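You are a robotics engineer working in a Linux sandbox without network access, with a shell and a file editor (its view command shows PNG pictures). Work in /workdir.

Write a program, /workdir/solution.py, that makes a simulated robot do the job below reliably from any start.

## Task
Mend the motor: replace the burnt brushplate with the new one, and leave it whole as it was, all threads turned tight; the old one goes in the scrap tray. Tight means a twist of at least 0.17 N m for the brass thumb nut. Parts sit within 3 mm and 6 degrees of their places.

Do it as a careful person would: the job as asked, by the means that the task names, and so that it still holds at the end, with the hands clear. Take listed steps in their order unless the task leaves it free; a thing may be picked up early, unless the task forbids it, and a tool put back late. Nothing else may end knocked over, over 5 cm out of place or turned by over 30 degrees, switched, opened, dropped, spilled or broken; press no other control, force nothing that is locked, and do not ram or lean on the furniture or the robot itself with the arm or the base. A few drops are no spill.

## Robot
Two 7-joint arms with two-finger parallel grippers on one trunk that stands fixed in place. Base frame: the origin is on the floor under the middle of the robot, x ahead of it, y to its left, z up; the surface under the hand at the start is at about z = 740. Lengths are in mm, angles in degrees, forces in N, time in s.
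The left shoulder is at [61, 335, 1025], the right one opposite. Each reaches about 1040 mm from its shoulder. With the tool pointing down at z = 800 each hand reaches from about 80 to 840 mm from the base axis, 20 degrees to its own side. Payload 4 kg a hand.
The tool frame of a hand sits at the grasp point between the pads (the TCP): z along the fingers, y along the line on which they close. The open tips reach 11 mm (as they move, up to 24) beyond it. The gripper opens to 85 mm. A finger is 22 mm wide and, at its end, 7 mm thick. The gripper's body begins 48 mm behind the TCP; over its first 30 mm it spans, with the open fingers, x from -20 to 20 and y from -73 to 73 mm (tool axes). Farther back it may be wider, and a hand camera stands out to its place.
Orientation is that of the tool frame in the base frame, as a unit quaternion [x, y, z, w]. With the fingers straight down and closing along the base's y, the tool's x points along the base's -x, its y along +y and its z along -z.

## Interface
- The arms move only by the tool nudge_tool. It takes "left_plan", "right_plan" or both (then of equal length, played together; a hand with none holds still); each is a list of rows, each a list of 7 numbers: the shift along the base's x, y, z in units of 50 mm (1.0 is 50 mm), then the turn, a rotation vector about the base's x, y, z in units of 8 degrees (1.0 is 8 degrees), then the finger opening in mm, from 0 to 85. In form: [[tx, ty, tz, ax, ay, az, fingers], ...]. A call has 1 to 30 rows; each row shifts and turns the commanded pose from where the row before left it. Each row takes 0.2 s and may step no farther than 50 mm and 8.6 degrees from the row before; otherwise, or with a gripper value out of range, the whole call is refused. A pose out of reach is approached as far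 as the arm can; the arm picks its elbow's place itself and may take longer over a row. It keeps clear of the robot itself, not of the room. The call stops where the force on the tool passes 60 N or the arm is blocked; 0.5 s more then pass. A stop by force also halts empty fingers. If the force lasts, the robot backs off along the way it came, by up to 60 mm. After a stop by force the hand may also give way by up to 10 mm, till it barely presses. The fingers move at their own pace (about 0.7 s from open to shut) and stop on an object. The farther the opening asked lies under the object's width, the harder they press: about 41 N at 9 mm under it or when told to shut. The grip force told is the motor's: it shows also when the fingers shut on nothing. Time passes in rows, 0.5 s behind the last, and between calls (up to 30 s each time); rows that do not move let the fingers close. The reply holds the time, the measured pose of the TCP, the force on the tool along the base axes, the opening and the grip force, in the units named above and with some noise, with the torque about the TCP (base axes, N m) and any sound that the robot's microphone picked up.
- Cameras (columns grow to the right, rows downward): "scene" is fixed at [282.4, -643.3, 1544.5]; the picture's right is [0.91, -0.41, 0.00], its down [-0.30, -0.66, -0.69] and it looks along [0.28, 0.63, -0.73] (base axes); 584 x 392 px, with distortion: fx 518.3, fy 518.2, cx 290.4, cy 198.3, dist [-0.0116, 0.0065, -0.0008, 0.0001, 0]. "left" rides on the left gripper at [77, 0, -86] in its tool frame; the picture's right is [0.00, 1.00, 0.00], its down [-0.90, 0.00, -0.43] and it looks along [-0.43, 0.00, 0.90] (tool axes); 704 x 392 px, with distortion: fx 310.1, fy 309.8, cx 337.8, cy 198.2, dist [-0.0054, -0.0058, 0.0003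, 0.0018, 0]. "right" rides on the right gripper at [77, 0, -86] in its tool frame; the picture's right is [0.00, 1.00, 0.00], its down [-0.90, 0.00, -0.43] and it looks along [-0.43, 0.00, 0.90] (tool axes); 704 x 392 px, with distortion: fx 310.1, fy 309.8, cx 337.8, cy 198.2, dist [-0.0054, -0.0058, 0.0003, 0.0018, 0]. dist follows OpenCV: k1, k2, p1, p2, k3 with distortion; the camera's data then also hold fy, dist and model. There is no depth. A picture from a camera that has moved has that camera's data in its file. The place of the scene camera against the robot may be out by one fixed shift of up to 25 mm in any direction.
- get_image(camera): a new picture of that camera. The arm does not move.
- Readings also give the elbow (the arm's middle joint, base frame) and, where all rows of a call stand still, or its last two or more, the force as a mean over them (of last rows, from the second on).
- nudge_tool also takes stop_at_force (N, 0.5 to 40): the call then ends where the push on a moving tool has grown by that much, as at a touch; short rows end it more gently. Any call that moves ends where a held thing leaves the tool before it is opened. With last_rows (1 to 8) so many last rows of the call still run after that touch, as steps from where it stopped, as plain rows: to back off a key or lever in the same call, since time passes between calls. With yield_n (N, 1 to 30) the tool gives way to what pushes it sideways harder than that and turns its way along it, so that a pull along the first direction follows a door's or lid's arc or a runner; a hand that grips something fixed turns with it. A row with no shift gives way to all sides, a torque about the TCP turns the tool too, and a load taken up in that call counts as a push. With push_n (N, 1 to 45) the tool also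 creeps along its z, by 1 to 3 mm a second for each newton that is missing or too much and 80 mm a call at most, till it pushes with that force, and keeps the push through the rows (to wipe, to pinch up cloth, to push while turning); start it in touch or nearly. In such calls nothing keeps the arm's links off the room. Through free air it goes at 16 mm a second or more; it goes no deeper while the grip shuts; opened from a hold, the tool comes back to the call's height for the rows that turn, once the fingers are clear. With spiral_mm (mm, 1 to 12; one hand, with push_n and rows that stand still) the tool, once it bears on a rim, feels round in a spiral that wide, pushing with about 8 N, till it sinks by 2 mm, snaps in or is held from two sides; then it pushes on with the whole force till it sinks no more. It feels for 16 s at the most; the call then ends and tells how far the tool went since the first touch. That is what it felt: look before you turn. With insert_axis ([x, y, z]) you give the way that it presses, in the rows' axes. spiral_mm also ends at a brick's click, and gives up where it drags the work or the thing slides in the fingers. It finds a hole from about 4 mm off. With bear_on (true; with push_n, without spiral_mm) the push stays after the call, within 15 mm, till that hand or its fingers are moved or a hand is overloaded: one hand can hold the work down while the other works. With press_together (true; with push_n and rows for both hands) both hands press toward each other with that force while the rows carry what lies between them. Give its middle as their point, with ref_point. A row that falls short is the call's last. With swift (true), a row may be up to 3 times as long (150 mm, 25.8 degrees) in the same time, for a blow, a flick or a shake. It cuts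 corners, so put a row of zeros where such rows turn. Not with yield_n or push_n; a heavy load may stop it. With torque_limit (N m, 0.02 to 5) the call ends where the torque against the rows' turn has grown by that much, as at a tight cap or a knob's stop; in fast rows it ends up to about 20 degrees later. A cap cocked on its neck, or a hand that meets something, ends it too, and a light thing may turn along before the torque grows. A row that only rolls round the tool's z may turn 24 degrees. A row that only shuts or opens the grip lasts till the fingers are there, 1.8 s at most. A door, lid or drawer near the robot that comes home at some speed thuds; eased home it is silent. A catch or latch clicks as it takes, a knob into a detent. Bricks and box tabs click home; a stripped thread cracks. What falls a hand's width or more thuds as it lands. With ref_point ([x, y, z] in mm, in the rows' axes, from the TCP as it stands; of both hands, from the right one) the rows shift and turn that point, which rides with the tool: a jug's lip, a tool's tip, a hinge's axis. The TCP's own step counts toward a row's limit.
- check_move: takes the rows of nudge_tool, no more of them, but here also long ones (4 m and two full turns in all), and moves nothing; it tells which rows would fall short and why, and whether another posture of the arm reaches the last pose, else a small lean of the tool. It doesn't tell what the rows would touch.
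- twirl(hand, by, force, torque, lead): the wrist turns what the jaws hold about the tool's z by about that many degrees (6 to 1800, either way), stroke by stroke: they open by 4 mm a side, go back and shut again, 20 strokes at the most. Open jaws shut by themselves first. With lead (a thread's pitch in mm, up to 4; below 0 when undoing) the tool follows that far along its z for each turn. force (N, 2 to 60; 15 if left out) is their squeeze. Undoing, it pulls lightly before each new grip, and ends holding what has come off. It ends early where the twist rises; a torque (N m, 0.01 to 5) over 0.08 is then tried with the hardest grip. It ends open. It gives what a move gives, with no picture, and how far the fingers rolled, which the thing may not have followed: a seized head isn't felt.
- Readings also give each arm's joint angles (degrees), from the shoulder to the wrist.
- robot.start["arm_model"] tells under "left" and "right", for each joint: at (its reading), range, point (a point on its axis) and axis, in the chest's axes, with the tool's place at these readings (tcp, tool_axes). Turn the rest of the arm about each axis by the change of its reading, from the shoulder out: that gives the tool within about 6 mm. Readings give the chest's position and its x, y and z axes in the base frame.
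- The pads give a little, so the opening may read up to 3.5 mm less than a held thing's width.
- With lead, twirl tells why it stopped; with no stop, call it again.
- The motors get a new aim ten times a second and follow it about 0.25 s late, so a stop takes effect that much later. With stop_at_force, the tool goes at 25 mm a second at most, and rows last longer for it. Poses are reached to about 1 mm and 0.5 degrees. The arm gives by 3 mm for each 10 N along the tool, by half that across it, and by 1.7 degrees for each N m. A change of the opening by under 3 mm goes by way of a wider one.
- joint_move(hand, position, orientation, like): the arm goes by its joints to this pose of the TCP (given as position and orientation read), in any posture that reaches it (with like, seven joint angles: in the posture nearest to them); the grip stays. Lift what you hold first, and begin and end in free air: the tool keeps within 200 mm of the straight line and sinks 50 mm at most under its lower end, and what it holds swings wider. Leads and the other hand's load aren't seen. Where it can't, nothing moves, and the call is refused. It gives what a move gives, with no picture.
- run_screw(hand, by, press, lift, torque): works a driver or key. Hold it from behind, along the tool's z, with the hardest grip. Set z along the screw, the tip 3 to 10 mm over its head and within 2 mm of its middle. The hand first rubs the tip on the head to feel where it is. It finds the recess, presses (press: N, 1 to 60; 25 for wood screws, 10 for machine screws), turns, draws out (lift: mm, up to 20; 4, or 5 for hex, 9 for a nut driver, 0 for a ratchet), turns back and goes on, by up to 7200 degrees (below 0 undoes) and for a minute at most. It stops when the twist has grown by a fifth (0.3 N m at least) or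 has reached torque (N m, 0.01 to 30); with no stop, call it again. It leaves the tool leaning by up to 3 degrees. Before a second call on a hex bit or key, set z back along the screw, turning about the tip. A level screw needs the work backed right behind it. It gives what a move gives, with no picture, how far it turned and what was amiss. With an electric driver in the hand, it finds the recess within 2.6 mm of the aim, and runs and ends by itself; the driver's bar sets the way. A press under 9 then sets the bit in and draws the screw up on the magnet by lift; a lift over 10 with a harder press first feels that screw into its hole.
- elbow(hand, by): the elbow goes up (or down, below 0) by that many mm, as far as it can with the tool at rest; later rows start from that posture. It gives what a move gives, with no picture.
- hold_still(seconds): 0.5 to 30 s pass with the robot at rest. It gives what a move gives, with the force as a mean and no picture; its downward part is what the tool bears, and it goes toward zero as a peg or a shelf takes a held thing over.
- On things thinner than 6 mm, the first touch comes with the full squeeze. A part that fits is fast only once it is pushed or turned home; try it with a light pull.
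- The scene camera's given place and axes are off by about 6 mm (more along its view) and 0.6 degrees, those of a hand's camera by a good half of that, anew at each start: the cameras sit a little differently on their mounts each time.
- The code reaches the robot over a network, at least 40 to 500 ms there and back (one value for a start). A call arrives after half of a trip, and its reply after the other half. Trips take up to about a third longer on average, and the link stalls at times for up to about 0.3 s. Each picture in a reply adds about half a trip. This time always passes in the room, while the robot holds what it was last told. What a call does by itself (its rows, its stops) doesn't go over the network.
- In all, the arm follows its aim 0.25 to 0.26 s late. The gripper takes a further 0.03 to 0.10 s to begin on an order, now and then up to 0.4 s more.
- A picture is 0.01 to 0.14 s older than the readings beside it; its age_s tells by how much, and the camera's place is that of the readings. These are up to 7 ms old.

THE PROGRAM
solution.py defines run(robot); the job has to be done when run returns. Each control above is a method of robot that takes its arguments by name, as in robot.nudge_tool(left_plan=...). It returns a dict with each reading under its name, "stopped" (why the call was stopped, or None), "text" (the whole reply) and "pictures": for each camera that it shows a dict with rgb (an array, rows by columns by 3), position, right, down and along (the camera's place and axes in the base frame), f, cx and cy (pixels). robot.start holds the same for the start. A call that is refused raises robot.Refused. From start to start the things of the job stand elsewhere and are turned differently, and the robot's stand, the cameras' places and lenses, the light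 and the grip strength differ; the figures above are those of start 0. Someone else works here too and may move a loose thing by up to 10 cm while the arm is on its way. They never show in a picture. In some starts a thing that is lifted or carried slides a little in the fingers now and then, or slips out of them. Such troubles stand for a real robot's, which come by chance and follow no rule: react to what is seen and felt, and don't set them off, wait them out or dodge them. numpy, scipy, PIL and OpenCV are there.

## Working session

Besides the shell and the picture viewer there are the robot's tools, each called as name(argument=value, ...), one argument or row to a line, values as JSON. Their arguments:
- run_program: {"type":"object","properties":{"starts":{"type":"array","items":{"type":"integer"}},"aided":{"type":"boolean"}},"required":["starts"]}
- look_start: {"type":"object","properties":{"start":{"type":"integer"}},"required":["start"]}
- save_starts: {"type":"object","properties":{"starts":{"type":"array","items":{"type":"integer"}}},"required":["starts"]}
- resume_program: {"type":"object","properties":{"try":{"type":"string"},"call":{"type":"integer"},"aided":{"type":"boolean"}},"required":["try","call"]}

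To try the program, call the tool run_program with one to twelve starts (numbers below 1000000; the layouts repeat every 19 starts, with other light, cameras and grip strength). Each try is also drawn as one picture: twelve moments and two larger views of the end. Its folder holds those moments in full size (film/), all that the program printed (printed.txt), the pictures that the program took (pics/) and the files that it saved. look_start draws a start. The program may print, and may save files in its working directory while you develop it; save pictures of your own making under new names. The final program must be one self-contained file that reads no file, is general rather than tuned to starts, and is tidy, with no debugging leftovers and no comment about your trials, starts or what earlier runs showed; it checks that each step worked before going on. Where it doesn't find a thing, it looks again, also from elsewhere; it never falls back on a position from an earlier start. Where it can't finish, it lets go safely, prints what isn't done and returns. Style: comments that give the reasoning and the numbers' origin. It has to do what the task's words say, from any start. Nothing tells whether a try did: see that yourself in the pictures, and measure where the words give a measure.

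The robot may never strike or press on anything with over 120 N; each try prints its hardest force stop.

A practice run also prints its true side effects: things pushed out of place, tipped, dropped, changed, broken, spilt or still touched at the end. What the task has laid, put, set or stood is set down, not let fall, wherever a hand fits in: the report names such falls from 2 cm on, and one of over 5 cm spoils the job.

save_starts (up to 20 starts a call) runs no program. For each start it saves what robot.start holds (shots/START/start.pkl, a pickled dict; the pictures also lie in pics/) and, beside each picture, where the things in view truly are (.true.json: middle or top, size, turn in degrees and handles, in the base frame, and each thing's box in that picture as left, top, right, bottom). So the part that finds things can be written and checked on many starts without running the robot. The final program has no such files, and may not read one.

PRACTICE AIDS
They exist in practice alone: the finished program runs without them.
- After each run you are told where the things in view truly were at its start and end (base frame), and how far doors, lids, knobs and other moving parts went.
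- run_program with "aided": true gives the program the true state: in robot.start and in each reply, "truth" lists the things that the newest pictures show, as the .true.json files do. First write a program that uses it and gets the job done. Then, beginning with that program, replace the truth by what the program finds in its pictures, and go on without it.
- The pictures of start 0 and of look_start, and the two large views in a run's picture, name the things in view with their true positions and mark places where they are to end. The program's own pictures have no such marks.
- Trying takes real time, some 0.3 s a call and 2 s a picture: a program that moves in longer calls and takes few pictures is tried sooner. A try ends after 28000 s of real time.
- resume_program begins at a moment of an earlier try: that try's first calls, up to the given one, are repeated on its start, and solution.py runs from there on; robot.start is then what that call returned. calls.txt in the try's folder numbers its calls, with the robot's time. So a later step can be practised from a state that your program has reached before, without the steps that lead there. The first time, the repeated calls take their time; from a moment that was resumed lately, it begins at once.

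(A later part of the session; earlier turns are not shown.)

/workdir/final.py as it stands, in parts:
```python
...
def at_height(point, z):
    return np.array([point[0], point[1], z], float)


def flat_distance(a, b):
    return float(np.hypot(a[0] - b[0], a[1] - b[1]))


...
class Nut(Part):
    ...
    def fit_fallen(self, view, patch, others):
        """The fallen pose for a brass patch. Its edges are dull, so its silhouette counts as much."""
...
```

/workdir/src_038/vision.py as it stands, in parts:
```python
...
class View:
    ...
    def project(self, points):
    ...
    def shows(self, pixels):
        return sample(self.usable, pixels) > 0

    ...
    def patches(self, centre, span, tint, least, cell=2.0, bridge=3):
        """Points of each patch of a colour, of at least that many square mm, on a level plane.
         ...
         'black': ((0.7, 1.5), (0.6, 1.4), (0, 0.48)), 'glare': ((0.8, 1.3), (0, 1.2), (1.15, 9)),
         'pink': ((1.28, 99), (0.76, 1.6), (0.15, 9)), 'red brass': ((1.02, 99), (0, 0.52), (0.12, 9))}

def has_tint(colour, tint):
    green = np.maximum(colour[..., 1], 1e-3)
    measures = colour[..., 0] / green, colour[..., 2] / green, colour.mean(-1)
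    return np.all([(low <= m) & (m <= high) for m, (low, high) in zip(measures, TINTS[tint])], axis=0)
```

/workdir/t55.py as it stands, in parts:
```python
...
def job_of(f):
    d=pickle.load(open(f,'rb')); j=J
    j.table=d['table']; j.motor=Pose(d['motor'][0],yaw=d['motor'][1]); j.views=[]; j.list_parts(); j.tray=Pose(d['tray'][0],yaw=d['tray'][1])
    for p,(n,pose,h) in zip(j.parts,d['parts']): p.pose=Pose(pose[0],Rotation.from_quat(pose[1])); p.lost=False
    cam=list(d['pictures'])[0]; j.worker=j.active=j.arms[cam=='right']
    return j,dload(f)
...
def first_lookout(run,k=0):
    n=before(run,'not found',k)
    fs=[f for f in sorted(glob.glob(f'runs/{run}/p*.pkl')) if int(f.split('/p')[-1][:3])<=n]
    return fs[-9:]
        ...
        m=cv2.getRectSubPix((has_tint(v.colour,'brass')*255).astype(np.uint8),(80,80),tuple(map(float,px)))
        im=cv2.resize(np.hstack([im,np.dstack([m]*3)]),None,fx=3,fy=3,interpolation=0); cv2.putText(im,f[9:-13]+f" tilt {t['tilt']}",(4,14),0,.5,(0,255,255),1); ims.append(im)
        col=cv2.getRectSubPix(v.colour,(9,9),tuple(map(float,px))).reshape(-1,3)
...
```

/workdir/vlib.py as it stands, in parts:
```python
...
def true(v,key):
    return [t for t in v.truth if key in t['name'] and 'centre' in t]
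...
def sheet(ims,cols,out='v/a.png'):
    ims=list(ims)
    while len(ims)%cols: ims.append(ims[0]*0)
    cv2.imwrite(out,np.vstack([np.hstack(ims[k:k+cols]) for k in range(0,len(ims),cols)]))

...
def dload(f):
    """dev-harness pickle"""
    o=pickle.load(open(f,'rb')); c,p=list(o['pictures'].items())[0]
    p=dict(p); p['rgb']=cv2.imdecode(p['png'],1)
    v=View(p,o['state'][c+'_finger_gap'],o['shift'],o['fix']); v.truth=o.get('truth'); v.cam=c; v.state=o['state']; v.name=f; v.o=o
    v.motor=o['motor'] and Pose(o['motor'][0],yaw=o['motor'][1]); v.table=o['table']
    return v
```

run_program(
  starts=[0,1,3,5,8,9,10,12,14,16,17,18],
  aided=true,
)

```text
start 0: the program ran to its end; ended at 1594 s after 790 calls; force stops 0; side effects: none; picture: runs/039_start0/film.png
truly, at the start (base frame, mm): new brushplate middle [519.0, 130.0, 747.0], turned -38.0 degrees; motor end cover middle [635.0, -50.0, 831.0], turned -90.0 degrees; brass thumb nut middle [635.0, -12.0, 850.0], turned -90.0 degrees; brass thumb nut middle [635.0, -88.0, 850.0], turned -90.0 degrees; scrap tray top [656.0, -320.0, 744.0], turned -116.0 degrees
truly, at the end (base frame, mm): new brushplate middle [519.0, 130.0, 747.0], turned -38.0 degrees; motor end cover middle [635.0, -50.0, 831.0], turned -90.0 degrees; brass thumb nut middle [635.0, -12.0, 850.0], turned -90.0 degrees; brass thumb nut middle [495.0, -79.0, 753.0], turned -97.0 degrees; scrap tray top [673.0, -332.0, 744.0], turned -113.0 degrees
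0 True 22 []
  drop corner [ 596. -329.  744.]
1 True 135 [('r', 180, -55, 105), ('r', 70, -40, 0)]
drop: right arm stopped in row 2 (right hand): the held thing left the tool
2 True 194 [('r', 90, 30, 90), ('r', 90, 30, 30), ('r', 70, -41, 0)]
  drop in [ 597. -348.  744.]
3 True 132 [('r', 90, -55, 20), ('r', 70, -55, 1)]
  drop corner [ 598. -346.  744.]
get: the fingers met something on the way to the right nut
4 True 200 [('draw', 90), ('draw', 90), ('draw', 70), ('r', 90, -55, 5)]
  drop corner [ 726. -303.  744.]
get: the right nut has slipped out of the fingers
get: right arm stopped in row 6 (right hand): the held thing left the tool
5 True 219 [('draw', 70), ('draw', 90), ('r', 90, -55, 35), ('r', 70, -55, 1)]
  drop in [ 666. -279.  744.]
6 True 77 [('r', 70, -55, 1)]
  drop corner [ 686. -391.  744.]
get: the fingers met something on the way to the right nut
get: the fingers met something on the way to the right nut
get: the fingers met something on the way to the right nut
7 True 269 [('draw', 70), ('draw', 70), ('r', 90, 30, 45), ('r', 70, -40, 0)]
  drop out [ 557. -340.  740.]
8 True 72 [('r', 70, -41, 0)]
calls 790 pictures 60 time 1594.3

start 1: the program ran to its end; ended at 1231 s after 672 calls; force stops 0; side effects: none; picture: runs/039_start1/film.png
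truly, at the start (base frame, mm): new brushplate middle [534.0, 190.0, 747.0], turned -143.0 degrees; motor end cover middle [585.0, 0.0, 831.0], turned -90.0 degrees; brass thumb nut middle [585.0, 38.0, 850.0], turned -90.0 degrees; brass thumb nut middle [585.0, -38.0, 850.0], turned -90.0 degrees; scrap tray top [563.0, -226.0, 744.0], turned -90.0 degrees; scrap tray middle [563.0, -226.0, 752.0], turned -90.0 degrees; white loom lead middle [574.0, -476.0, 744.0]; white loom plug middle [719.0, -410.0, 748.0], turned -90.0 degrees; red loom lead middle [620.0, -511.0, 744.0]
truly, at the end (base frame, mm): new brushplate middle [534.0, 190.0, 747.0], turned -143.0 degrees; motor end cover middle [585.0, 0.0, 831.0], turned -90.0 degrees; brass thumb nut middle [585.0, 38.0, 850.0], turned -90.0 degrees; brass thumb nut middle [445.0, -30.0, 753.0], turned 46.0 degrees; scrap tray top [552.0, -234.0, 744.0], turned -87.0 degrees; white loom lead middle [574.0, -476.0, 744.0]
0 True 19 []
  drop corner [ 509. -270.  744.]
get: right arm stopped in row 6 (right hand): the held thing left the tool
get: the fingers shut to 27 mm on the right nut
1 True 148 [('draw', 70), ('draw', 90), ('r', 90, -55, 5)]
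  drop corner [ 614. -274.  744.]
get: right arm stopped in row 6 (right hand): the held thing left the tool
2 True 146 [('r', 180, -55, 105), ('r', 90, -55, 5)]
  drop out [ 457. -266.  740.]
3 True 149 [('r', 90, -55, 90), ('r', 90, -55, 5)]
  drop corner [ 506. -183.  744.]
4 True 121 [('r', 90, -55, 20), ('r', 70, -41, 0)]
  drop corner [ 603. -177.  744.]
5 True 119 [('r', 180, -55, 105), ('r', 70, -40, 0)]
  drop out [ 494. -145.  740.]
6 True 72 [('r', 90, -55, 5)]
  drop corner [ 505. -278.  744.]
7 True 95 [('draw', 70), ('r', 90, -55, 5)]
  drop base [517.  54. 740.]
8 True 109 [('r', 180, -55, 105), ('r', 70, -40, 0)]
calls 672 pictures 50 time 1230.8

start 3: the program ran to its end; ended at 1085 s after 652 calls; force stops 0; side effects: none; picture: runs/039_start3/film.png
truly, at the start (base frame, mm): new brushplate middle [430.0, 82.0, 747.0], turned -2.0 degrees; motor end cover middle [585.0, -50.0, 831.0], turned -90.0 degrees; brass thumb nut middle [585.0, -12.0, 850.0], turned -90.0 degrees; brass thumb nut middle [585.0, -88.0, 850.0], turned -90.0 degrees; scrap tray top [513.0, -309.0, 744.0], turned -74.0 degrees; scrap tray middle [513.0, -309.0, 752.0], turned -74.0 degrees; white loom lead middle [574.0, -526.0, 744.0]; white loom plug middle [719.0, -460.0, 748.0], turned -90.0 degrees; red loom lead middle [620.0, -561.0, 744.0]; blue loom lead middle [615.0, -604.0, 744.0]; red loom plug middle [718.0, -617.0, 748.0], turned -180.0 degrees; blue loom plug middle [654.0, -682.0, 748.0], turned -180.0 degrees
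truly, at the end (base frame, mm): new brushplate middle [430.0, 82.0, 747.0], turned -2.0 degrees; motor end cover middle [585.0, -50.0, 831.0], turned -90.0 degrees; brass thumb nut middle [585.0, -12.0, 850.0], turned -90.0 degrees; brass thumb nut middle [445.0, -80.0, 753.0], turned -50.0 degrees; scrap tray top [511.0, -312.0, 744.0], turned -72.0 degrees; white loom lead middle [574.0, -526.0, 744.0]; scrap tray middle [511.0, -312.0, 752.0], turned -72.0 degrees
0 True 17 []
  drop out [ 599. -265.  740.]
1 True 111 [('r', 90, 30, 75), ('r', 70, -40, 0)]
  drop out [ 450. -239.  740.]
2 True 104 [('r', 90, -55, 20), ('r', 70, -40, 0)]
  drop corner [ 456. -282.  744.]
3 True 118 [('r', 90, -55, 90), ('r', 90, -55, 5)]
  drop in [ 550. -272.  744.]
4 True 150 [('r', 90, 30, 90), ('r', 90, 30, 30), ('r', 70, -40, 0)]
  drop in [ 469. -273.  744.]
5 True 67 [('r', 70, -55, 1)]
  drop base [557.  35. 740.]
6 True 61 [('r', 70, -40, 0)]
  drop corner [ 452. -286.  744.]
7 True 151 [('r', 70, -16, 71), ('r', 90, 30, 30), ('r', 70, -40, 0)]
  drop in [ 536. -351.  744.]
8 True 57 [('r', 70, -40, 0)]
calls 652 pictures 46 time 1084.8

start 5: the program ran to its end; ended at 1092 s after 624 calls; force stops 0; side effects: none; picture: runs/039_start5/film.png
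truly, at the start (base frame, mm): new brushplate middle [534.0, 171.0, 747.0], turned -150.0 degrees; motor end cover middle [635.0, -50.0, 831.0], turned -90.0 degrees; brass thumb nut middle [635.0, -12.0, 850.0], turned -90.0 degrees; brass thumb nut middle [635.0, -88.0, 850.0], turned -90.0 degrees; scrap tray top [649.0, -314.0, 744.0], turned -55.0 degrees; scrap tray middle [649.0, -314.0, 752.0], turned -55.0 degrees
truly, at the end (base frame, mm): new brushplate middle [534.0, 171.0, 747.0], turned -150.0 degrees; motor end cover middle [635.0, -50.0, 831.0], turned -90.0 degrees; brass thumb nut middle [635.0, -12.0, 850.0], turned -90.0 degrees; brass thumb nut middle [660.0, -307.0, 755.0], turned -84.0 degrees; scrap tray top [719.0, -318.0, 744.0], turned -54.0 degrees
0 True 17 []
  drop in [ 654. -244.  744.]
1 True 73 [('r', 70, -40, 0)]
  drop in [ 695. -343.  744.]
get: the fingers met something on the way to the right nut
get: the fingers met something on the way to the right nut
2 True 152 [('draw', 90), ('r', 90, -55, 5)]
  drop corner [ 583. -306.  744.]
3 True 71 [('r', 0, 30, 0)]
  drop corner [ 661. -248.  744.]
get: the fingers met something on the way to the right nut
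get: the fingers met something on the way to the right nut
4 True 129 [('draw', 90), ('r', 90, -55, 5)]
  drop in [ 635. -379.  744.]
5 True 118 [('r', 70, -14, 71), ('r', 90, -55, 5)]
  drop corner [ 715. -318.  744.]
6 True 109 [('r', 180, -55, 105), ('r', 70, -41, 0)]
  drop corner [ 584. -299.  744.]
get: the fingers met something on the way to the right nut
get: there is no room for the hand at the right nut
get: there is no room for the hand at the right nut
get: there is no room for the hand at the right nut
get: there is no room for the hand at the right nut
get: there is no room for the hand at the right nut
get: the fingers met something on the way to the right nut
get: there is no room for the hand at the right nut
7 False 208 [('draw', 70), ('draw', 71)]
calls 624 pictures 51 time 1092.2

start 8: the program ran to its end; ended at 763 s after 357 calls; force stops 0; side effects: none; picture: runs/039_start8/film.png
truly, at the start (base frame, mm): new brushplate middle [537.0, 55.0, 747.0], turned 58.0 degrees; motor end cover middle [685.0, -50.0, 831.0], turned -90.0 degrees; brass thumb nut middle [685.0, -12.0, 850.0], turned -90.0 degrees; brass thumb nut middle [685.0, -88.0, 850.0], turned -90.0 degrees; scrap tray top [664.0, -315.0, 744.0], turned -106.0 degrees; scrap tray middle [664.0, -315.0, 752.0], turned -106.0 degrees
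truly, at the end (base frame, mm): new brushplate middle [537.0, 55.0, 747.0], turned 58.0 degrees; motor end cover middle [685.0, -50.0, 831.0], turned -90.0 degrees; brass thumb nut middle [685.0, -12.0, 850.0], turned -90.0 degrees; brass thumb nut middle [539.0, 6.0, 752.0], turned 146.0 degrees; scrap tray top [664.0, -316.0, 744.0], turned -106.0 degrees
0 True 17 []
  drop corner [ 692. -382.  744.]
1 True 68 [('r', 70, -55, 0)]
  drop in [ 621. -351.  744.]
2 True 72 [('r', 70, -55, 1)]
  drop plate [566.   4. 740.]
get: the right nut was not found
get: the right nut was not found
get: the right nut was not found
get: the right nut was not found
get: the right nut was not found
get: the right nut was not found
get: the right nut was not found
get: the right nut was not found
3 False 421 []
calls 357 pictures 87 time 762.5

start 9: the program ran to its end; ended at 960 s after 556 calls; force stops 0; side effects: none; picture: runs/039_start9/film.png
truly, at the start (base frame, mm): new brushplate middle [692.0, 136.0, 747.0], turned 91.0 degrees; motor end cover middle [635.0, 0.0, 831.0], turned -90.0 degrees; brass thumb nut middle [635.0, 38.0, 850.0], turned -90.0 degrees; brass thumb nut middle [635.0, -38.0, 850.0], turned -90.0 degrees; scrap tray top [638.0, -198.0, 744.0], turned -104.0 degrees; scrap tray middle [638.0, -198.0, 752.0], turned -104.0 degrees
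truly, at the end (base frame, mm): new brushplate middle [691.0, 134.0, 747.0], turned 91.0 degrees; motor end cover middle [635.0, 0.0, 831.0], turned -90.0 degrees; brass thumb nut middle [635.0, 38.0, 850.0], turned -90.0 degrees; brass thumb nut middle [727.0, 185.0, 751.0], turned -41.0 degrees; scrap tray top [638.0, -198.0, 744.0], turned -104.0 degrees
0 True 19 []
  drop plate [645. 175. 740.]
1 True 75 [('l', 70, -40, 0)]
  drop plate [720. 193. 740.]
2 True 94 [('l', 70, -55, 0)]
  drop base [565. -55. 740.]
3 True 66 [('l', 70, -55, 1)]
  drop base [613.  90. 740.]
4 True 68 [('l', 70, -41, 0)]
  drop base [564. -62. 740.]
5 True 63 [('l', 70, -41, 0)]
  drop plate [629. 143. 740.]
get: the fingers shut to 27 mm on the right nut
get: the fingers shut to 27 mm on the right nut
6 True 200 [('l', 70, -29, 71), ('l', 90, 30, 30), ('l', 70, -40, 0)]
drop: left arm stopped in row 21 (left hand): the held thing left the tool
get: the right nut is not seen where it should be
7 True 79 [('l', 70, -40, 0)]
  drop plate [736. 175. 740.]
get: the hand cannot get at the right nut
get: the hand cannot get at the right nut
get: the hand cannot get at the right nut
get: the hand cannot get at the right nut
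get: the hand cannot get at the right nut
get: the hand cannot get at the right nut
get: the hand cannot get at the right nut
get: the hand cannot get at the right nut
8 False 39 [('draw', 70), ('draw', 70), ('draw', 70), ('draw', 70), ('draw', 71), ('draw', 71), ('draw', 70), ('draw', 70)]
calls 556 pictures 52 time 960.0

start 10: the program ran to its end; ended at 1269 s after 761 calls; force stops 0; side effects: none; picture: runs/039_start10/film.png
truly, at the start (base frame, mm): new brushplate middle [616.0, 258.0, 747.0], turned 59.0 degrees; motor end cover middle [535.0, 100.0, 831.0], turned -90.0 degrees; brass thumb nut middle [535.0, 138.0, 850.0], turned -90.0 degrees; brass thumb nut middle [535.0, 62.0, 850.0], turned -90.0 degrees; scrap tray top [589.0, -69.0, 744.0], turned -86.0 degrees
truly, at the end (base frame, mm): new brushplate middle [616.0, 258.0, 747.0], turned 59.0 degrees; motor end cover middle [535.0, 100.0, 831.0], turned -90.0 degrees; brass thumb nut middle [535.0, 138.0, 850.0], turned -90.0 degrees; brass thumb nut middle [425.0, 190.0, 753.0], turned -162.0 degrees; scrap tray top [585.0, -69.0, 744.0], turned -84.0 degrees; white loom lead middle [523.0, -376.0, 744.0]; blue loom lead middle [564.0, -454.0, 744.0]; red loom lead middle [570.0, -412.0, 744.0]; blue loom plug middle [604.0, -532.0, 748.0], turned 180.0 degrees
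0 True 17 []
  drop corner [ 549. -125.  744.]
get: left arm stopped in row 1 (left hand): the held thing left the tool
1 True 182 [('draw', 71), ('l', 70, -30, 70), ('l', 90, 30, 30), ('l', 70, -55, 1)]
  drop corner [637. -14. 744.]
2 True 97 [('draw', 70), ('l', 70, -55, 0)]
  drop base [523.   9. 740.]
get: left arm stopped in row 2 (left hand): the held thing left the tool
3 True 142 [('l', 90, -55, 35), ('l', 90, -55, 50), ('l', 70, -55, 1)]
  drop plate [555. 238. 740.]
4 True 118 [('l', 180, -55, 105), ('l', 70, -40, 0)]
  drop corner [541. -34. 744.]
get: left arm stopped in row 6 (left hand): the held thing left the tool
5 True 175 [('l', 180, -55, 115), ('l', 180, -55, 105), ('l', 70, -40, 0)]
  drop base [462.  55. 740.]
get: the right nut has slipped out of the fingers
6 True 128 [('l', 70, -40, 0), ('l', 90, -55, 5)]
  drop corner [ 553. -125.  744.]
7 True 83 [('draw', 70), ('l', 90, -55, 5)]
  drop corner [631. -19. 744.]
8 True 63 [('l', 70, -40, 1)]
calls 761 pictures 58 time 1268.6

start 12: the program ran to its end; ended at 1348 s after 793 calls; force stops 0; side effects: none; picture: runs/039_start12/film.png
truly, at the start (base frame, mm): new brushplate middle [541.0, 184.0, 747.0], turned -58.0 degrees; motor end cover middle [585.0, -50.0, 831.0], turned -90.0 degrees; brass thumb nut middle [585.0, -12.0, 850.0], turned -90.0 degrees; brass thumb nut middle [585.0, -88.0, 850.0], turned -90.0 degrees; scrap tray top [499.0, -209.0, 744.0], turned -98.0 degrees; scrap tray middle [499.0, -209.0, 752.0], turned -98.0 degrees; white loom lead middle [574.0, -526.0, 744.0]
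truly, at the end (base frame, mm): new brushplate middle [541.0, 184.0, 747.0], turned -58.0 degrees; motor end cover middle [585.0, -50.0, 831.0], turned -90.0 degrees; brass thumb nut middle [585.0, -12.0, 850.0], turned -90.0 degrees; brass thumb nut middle [445.0, -19.0, 753.0], turned -137.0 degrees; scrap tray top [499.0, -197.0, 744.0], turned -102.0 degrees; white loom lead middle [574.0, -526.0, 744.0]
0 True 17 []
  drop corner [ 459. -153.  744.]
get: the fingers met something on the way to the right nut
get: right arm stopped in row 1 (right hand): the held thing left the tool
get: right arm stopped in row 4 (right hand): the held thing left the tool
get: the right nut is not seen where it should be
1 True 170 [('draw', 70), ('draw', 70), ('draw', 90), ('r', 90, -55, 5)]
  drop corner [ 542. -268.  744.]
2 True 114 [('r', 90, -55, 90), ('r', 90, -55, 5)]
  drop corner [ 463. -139.  744.]
3 True 122 [('r', 10, -40, 4), ('r', 70, -55, 1)]
  drop corner [ 459. -141.  744.]
get: right arm stopped in row 18 (right hand): the held thing left the tool
4 True 150 [('r', 70, 30, 25), ('r', 70, -55, 1), ('r', 70, -41, 0)]
  drop corner [ 463. -141.  744.]
get: the right nut has slipped out of the fingers
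5 True 131 [('r', 90, -55, 5), ('r', 90, -55, 5)]
  drop corner [ 434. -233.  744.]
get: the right nut does not lie still
get: the right nut does not lie still
6 True 187 [('r', 180, -55, 105), ('r', 70, -40, 0)]
  drop in [ 485. -234.  744.]
7 True 63 [('r', 70, -55, 0)]
  drop corner [ 534. -249.  744.]
8 True 148 [('r', 70, -16, 71), ('r', 90, 30, 30), ('r', 70, -55, 1)]
calls 793 pictures 73 time 1347.6

start 14: the program ran to its end; ended at 688 s after 347 calls; force stops 0; side effects: none; picture: runs/039_start14/film.png
truly, at the start (base frame, mm): new brushplate middle [441.0, 114.0, 747.0], turned 163.0 degrees; motor end cover middle [535.0, -50.0, 831.0], turned -90.0 degrees; brass thumb nut middle [535.0, -12.0, 850.0], turned -90.0 degrees; brass thumb nut middle [535.0, -88.0, 850.0], turned -90.0 degrees; scrap tray top [608.0, -300.0, 744.0], turned -86.0 degrees; scrap tray middle [608.0, -300.0, 752.0], turned -86.0 degrees; white loom plug middle [669.0, -460.0, 748.0], turned -90.0 degrees; white loom lead middle [524.0, -526.0, 744.0]; motor leaflet middle [757.0, 49.0, 873.0], turned -89.0 degrees; red loom lead middle [570.0, -561.0, 744.0]
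truly, at the end (base frame, mm): new brushplate middle [441.0, 114.0, 747.0], turned 163.0 degrees; motor end cover middle [535.0, -50.0, 831.0], turned -90.0 degrees; brass thumb nut middle [535.0, -12.0, 850.0], turned -90.0 degrees; brass thumb nut middle [647.0, -325.0, 756.0], turned 73.0 degrees; scrap tray top [610.0, -298.0, 744.0], turned -87.0 degrees; white loom lead middle [524.0, -526.0, 744.0]; red loom lead middle [570.0, -561.0, 744.0]; blue loom lead middle [565.0, -604.0, 744.0]
off: the right nut has slipped out of the fingers
0 True 54 [('r', 70, -41, 0)]
  drop in [ 609. -345.  744.]
get: the right nut has slipped out of the fingers
1 True 97 [('r', 180, -55, 105), ('r', 70, -41, 0)]
  drop in [ 653. -302.  744.]
get: the right nut was not found
get: the right nut was not found
get: the right nut was not found
get: the right nut was not found
get: the right nut was not found
get: the right nut was not found
get: the right nut was not found
get: the right nut was not found
2 False 385 []
calls 347 pictures 86 time 687.7

start 16: the program ran to its end; ended at 1393 s after 812 calls; force stops 0; side effects: none; picture: runs/039_start16/film.png
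truly, at the start (base frame, mm): new brushplate middle [541.0, 167.0, 747.0], turned -116.0 degrees; motor end cover middle [685.0, -50.0, 831.0], turned -90.0 degrees; brass thumb nut middle [685.0, -12.0, 850.0], turned -90.0 degrees; brass thumb nut middle [685.0, -88.0, 850.0], turned -90.0 degrees; scrap tray top [658.0, -313.0, 744.0], turned -107.0 degrees
truly, at the end (base frame, mm): new brushplate middle [541.0, 167.0, 747.0], turned -116.0 degrees; motor end cover middle [685.0, -50.0, 831.0], turned -90.0 degrees; brass thumb nut middle [685.0, -12.0, 850.0], turned -90.0 degrees; brass thumb nut middle [576.0, 40.0, 753.0], turned -17.0 degrees; scrap tray top [650.0, -313.0, 744.0], turned -105.0 degrees
0 True 18 []
  drop in [ 598. -341.  744.]
1 True 152 [('r', 70, 13, 71), ('r', 90, 30, 30), ('r', 70, -41, 1)]
  drop out [ 749. -338.  740.]
2 True 110 [('r', 70, 1, 71), ('r', 90, -55, 5)]
  drop corner [ 625. -252.  744.]
3 True 155 [('r', 70, 17, 71), ('r', 90, 30, 30), ('r', 70, -55, 1)]
  drop corner [ 717. -283.  744.]
4 True 122 [('r', 90, 30, 30), ('r', 70, -55, 1)]
  drop corner [ 595. -343.  744.]
5 True 120 [('draw', 90), ('r', 90, -55, 5)]
  drop corner [ 628. -260.  744.]
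6 True 151 [('r', 70, 15, 71), ('r', 180, -55, 105), ('r', 70, -41, 0)]
  drop corner [ 619. -250.  744.]
7 True 159 [('r', 90, -55, 90), ('r', 90, 30, 30), ('r', 70, -41, 0)]
  drop in [ 608. -281.  744.]
8 True 157 [('r', 70, -15, 70), ('r', 90, 30, 30), ('r', 70, -40, 0)]
calls 812 pictures 58 time 1393.0

start 17: the program ran to its end; ended at 1357 s after 820 calls; force stops 0; side effects: none; picture: runs/039_start17/film.png
truly, at the start (base frame, mm): new brushplate middle [658.0, 203.0, 747.0], turned -120.0 degrees; motor end cover middle [585.0, 0.0, 831.0], turned -90.0 degrees; brass thumb nut middle [585.0, 38.0, 850.0], turned -90.0 degrees; brass thumb nut middle [585.0, -38.0, 850.0], turned -90.0 degrees; scrap tray top [551.0, -255.0, 744.0], turned -55.0 degrees; scrap tray middle [551.0, -255.0, 752.0], turned -55.0 degrees
truly, at the end (base frame, mm): new brushplate middle [658.0, 203.0, 747.0], turned -120.0 degrees; motor end cover middle [585.0, 0.0, 831.0], turned -90.0 degrees; brass thumb nut middle [585.0, 38.0, 850.0], turned -90.0 degrees; brass thumb nut middle [445.0, -30.0, 753.0], turned 16.0 degrees; scrap tray top [566.0, -242.0, 744.0], turned -56.0 degrees; white loom lead middle [574.0, -476.0, 744.0]
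0 True 17 []
  drop in [ 510. -230.  744.]
1 True 78 [('r', 70, -55, 1)]
  drop out [ 467. -304.  740.]
2 True 152 [('r', 90, -55, 90), ('r', 90, 30, 30), ('r', 70, -40, 0)]
  drop corner [ 537. -325.  744.]
3 True 59 [('r', 70, -40, 0)]
  drop corner [ 484. -240.  744.]
4 True 106 [('r', 180, -55, 105), ('r', 70, -40, 0)]
  drop corner [ 492. -239.  744.]
get: right arm stopped in row 6 (right hand): the held thing left the tool
5 True 196 [('r', 90, -55, 89), ('r', 70, 30, 25), ('r', 70, -40, 0)]
  drop corner [ 624. -259.  744.]
6 True 76 [('r', 70, -55, 1)]
  drop corner [ 542. -321.  744.]
get: the right nut has slipped out of the fingers
get: right arm stopped in row 1 (right hand): the held thing left the tool
7 True 207 [('r', 180, -55, 105), ('r', 70, -41, 0), ('r', 180, -55, 105), ('r', 70, -41, 0)]
  drop corner [ 575. -177.  744.]
get: right arm stopped in row 4 (right hand): the held thing left the tool
get: right arm stopped in row 2 (right hand): the held thing left the tool
8 True 215 [('r', 70, -31, 70), ('r', 70, -55, 0), ('r', 180, -55, 105), ('r', 70, -40, 0)]
calls 820 pictures 61 time 1357.4

start 18: the program ran to its end; ended at 648 s after 394 calls; force stops 0; side effects: none; picture: runs/039_start18/film.png
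truly, at the start (base frame, mm): new brushplate middle [563.0, 96.0, 747.0], turned 73.0 degrees; motor end cover middle [585.0, -50.0, 831.0], turned -90.0 degrees; brass thumb nut middle [585.0, -12.0, 850.0], turned -90.0 degrees; brass thumb nut middle [585.0, -88.0, 850.0], turned -90.0 degrees; scrap tray top [620.0, -313.0, 744.0], turned -91.0 degrees; scrap tray middle [620.0, -313.0, 752.0], turned -91.0 degrees
truly, at the end (base frame, mm): new brushplate middle [563.0, 96.0, 747.0], turned 73.0 degrees; motor end cover middle [585.0, -50.0, 831.0], turned -90.0 degrees; brass thumb nut middle [585.0, -12.0, 850.0], turned -90.0 degrees; brass thumb nut middle [553.0, 34.0, 751.0], turned -82.0 degrees; scrap tray top [632.0, -314.0, 744.0], turned -92.0 degrees; white loom lead middle [574.0, -526.0, 744.0]
get: the right nut is not seen where it should be
0 True 77 [('r', 70, -41, 1)]
  drop corner [ 668. -274.  744.]
1 True 106 [('r', 90, -55, 20), ('r', 70, -41, 0)]
  drop corner [ 666. -269.  744.]
get: the fingers met something on the way to the right nut
get: the fingers met something on the way to the right nut
2 True 144 [('draw', 70), ('draw', 90), ('r', 90, -55, 5)]
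  drop out [ 590. -222.  740.]
3 True 104 [('r', 70, -55, 15), ('r', 70, -55, 0)]
  drop base [568.  37. 740.]
get: the hand cannot get at the right nut
get: the hand cannot get at the right nut
get: the hand cannot get at the right nut
get: the hand cannot get at the right nut
get: the hand cannot get at the right nut
get: the hand cannot get at the right nut
get: the hand cannot get at the right nut
get: the hand cannot get at the right nut
4 False 40 [('draw', 70), ('draw', 70), ('draw', 70), ('draw', 70), ('draw', 70), ('draw', 70), ('draw', 70), ('draw', 70)]
calls 394 pictures 39 time 647.6
```

```bash
cd /workdir && cat t58.py; cat > t59.py <<'EOF'
from t55 import *
ims=[]
for s in (8,14):
    fs=first_lookout(f'039_start{s}')
    def key(f):
        v=dload(f); t=[t for t in true(v,'nut') if t['centre'][2]<800]
        return np.linalg.norm(v.eye-t[0]['centre']) if t and v.shows(v.project(np.array([[t[0]['centre']]])))[0,0] else 1e9
    for f in sorted(fs,key=key)[:3]:
        if key(f)>1e8: continue
        j,v=job_of(f); t=[t for t in true(v,'nut') if t['centre'][2]<800][0]; c=np.array(t['centre'])
        px=v.project(c); im=cv2.getRectSubPix(np.ascontiguousarray(v.picture['rgb'][...,::-1]),(80,80),tuple(map(float,px)))
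        ms=[cv2.getRectSubPix((has_tint(v.colour,k)*255).astype(np.uint8),(80,80),tuple(map(float,px))) for k in ('brass','red brass')]
        im=cv2.resize(np.hstack([im]+[np.dstack([m]*3) for m in ms]),None,fx=3,fy=3,interpolation=0); cv2.putText(im,f[9:-13]+f" tilt {t['tilt']}",(4,14),0,.5,(0,255,255),1); ims.append(im)
        print(f,c,t['tilt'],key(f))
        for z in (740,744):
          for tint,b in (('brass',9),('brass',3),('red brass',9)):
            ps=[p for p in v.patches(at_height(c,z),80,tint,50,cell=1.,bridge=b) if flat_distance(p.mean(0),c)<45]
            print('   ',z,tint,b,[(len(p),np.ptp(p,axis=0).max(),round(j.nuts[0].fit_fallen(v,p,())[1],2)) for p in ps])
sheet(ims,2)
EOF
python3 t59.py; grep -n "def has_tint" -A28 src/vision.py
```

```text
from t55 import *
import time
from multiprocessing import Pool
def one(f):
    j,v=job_of(f); nut=j.nuts[0]; t=time.time()
    place=at_height(v.tool.origin+[25,0,0],740)
    p=j.glimpse(v,nut,place,260); t=time.time()-t
    ts=[x for x in true(v,'nut') if flat_distance(x['centre'],j.nuts[1].pose.origin)>5]
    if p is None: return f,None,[x['centre'] for x in ts if v.shows(v.project(np.array([[x['centre']]])))[0,0] and flat_distance(x['centre'],place)<200],t
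    return f,min([np.linalg.norm(p(up(13))-x['centre']) for x in ts],default=999),p.origin,t
if __name__=='__main__':
    fs=sorted(glob.glob('runs/037_*/p*lookouts.pkl'))[::3]
    with Pool(2) as P: res=P.map(one,fs)
    print(len(res),sum(r[1] is not None and r[1]<6 for r in res),'time',np.mean([r[3] for r in res]),max(r[3] for r in res))
    for r in res:
        if r[1] is None and r[2] or r[1] is not None and r[1]>6: print(r)
runs/039_start8/p174_lookouts.pkl [539.   6. 752.] 90 314.33995763970535
    740 brass 9 [(787, np.float64(50.0), np.float64(0.39))]
    740 brass 3 [(748, np.float64(50.0), np.float64(0.38))]
    740 red brass 9 [(738, np.float64(47.0), np.float64(0.38))]
    744 brass 9 [(759, np.float64(49.0), np.float64(0.39))]
    744 brass 3 [(729, np.float64(49.0), np.float64(0.38))]
    744 red brass 9 [(715, np.float64(46.0), np.float64(0.37))]
runs/039_start8/p176_lookouts.pkl [539.   6. 752.] 90 347.144038182625
    740 brass 9 [(799, np.float64(51.0), np.float64(0.35))]
    740 brass 3 [(749, np.float64(51.0), np.float64(0.33))]
    740 red brass 9 [(1007, np.float64(54.0), np.float64(0.36))]
    744 brass 9 [(791, np.float64(50.0), np.float64(0.35))]
    744 brass 3 [(725, np.float64(50.0), np.float64(0.33))]
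    744 red brass 9 [(979, np.float64(52.0), np.float64(0.37))]
runs/039_start8/p182_lookouts.pkl [539.   6. 752.] 90 383.8943657112197
    740 brass 9 [(1047, np.float64(56.0), np.float64(0.45))]
    740 brass 3 [(1027, np.float64(56.0), np.float64(0.45))]
    740 red brass 9 [(1229, np.float64(53.0), np.float64(0.46))]
    744 brass 9 [(1020, np.float64(55.0), np.float64(0.46))]
    744 brass 3 [(1003, np.float64(55.0), np.float64(0.46))]
    744 red brass 9 [(1200, np.float64(52.0), np.float64(0.43))]
runs/039_start14/p172_lookouts.pkl [ 647. -325.  756.] 90 319.01615010680587
    740 brass 9 [(292, np.float64(25.0), np.float64(0.44))]
    740 brass 3 [(280, np.float64(25.0), np.float64(0.44))]
    740 red brass 9 [(513, np.float64(31.0), np.float64(0.7))]
    744 brass 9 [(287, np.float64(25.0), np.float64(0.42))]
    744 brass 3 [(278, np.float64(25.0), np.float64(0.41))]
    744 red brass 9 [(508, np.float64(30.0), np.float64(0.73))]
runs/039_start14/p174_lookouts.pkl [ 647. -325.  756.] 90 372.00922471260526
    740 brass 9 [(225, np.float64(21.0), np.float64(0.31))]
    740 brass 3 [(221, np.float64(21.0), np.float64(0.32))]
    740 red brass 9 [(656, np.float64(35.0), np.float64(0.8))]
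    744 brass 9 [(219, np.float64(20.0), np.float64(0.3))]
    744 brass 3 [(215, np.float64(20.0), np.float64(0.31))]
    744 red brass 9 [(639, np.float64(34.0), np.float64(0.79))]
runs/039_start14/p178_lookouts.pkl [ 647. -325.  756.] 90 504.20258729892674
    740 brass 9 []
    740 brass 3 []
    740 red brass 9 [(898, np.float64(47.0), np.float64(0.78))]
    744 brass 9 []
    744 brass 3 []
    744 red brass 9 [(871, np.float64(46.0), np.float64(0.77))]
273:def has_tint(colour, tint):
274-    green = np.maximum(colour[..., 1], 1e-3)
275-    measures = colour[..., 0] / green, colour[..., 2] / green, colour.mean(-1)
276-    return np.all([(low <= m) & (m <= high) for m, (low, high) in zip(measures, TINTS[tint])], axis=0)
```

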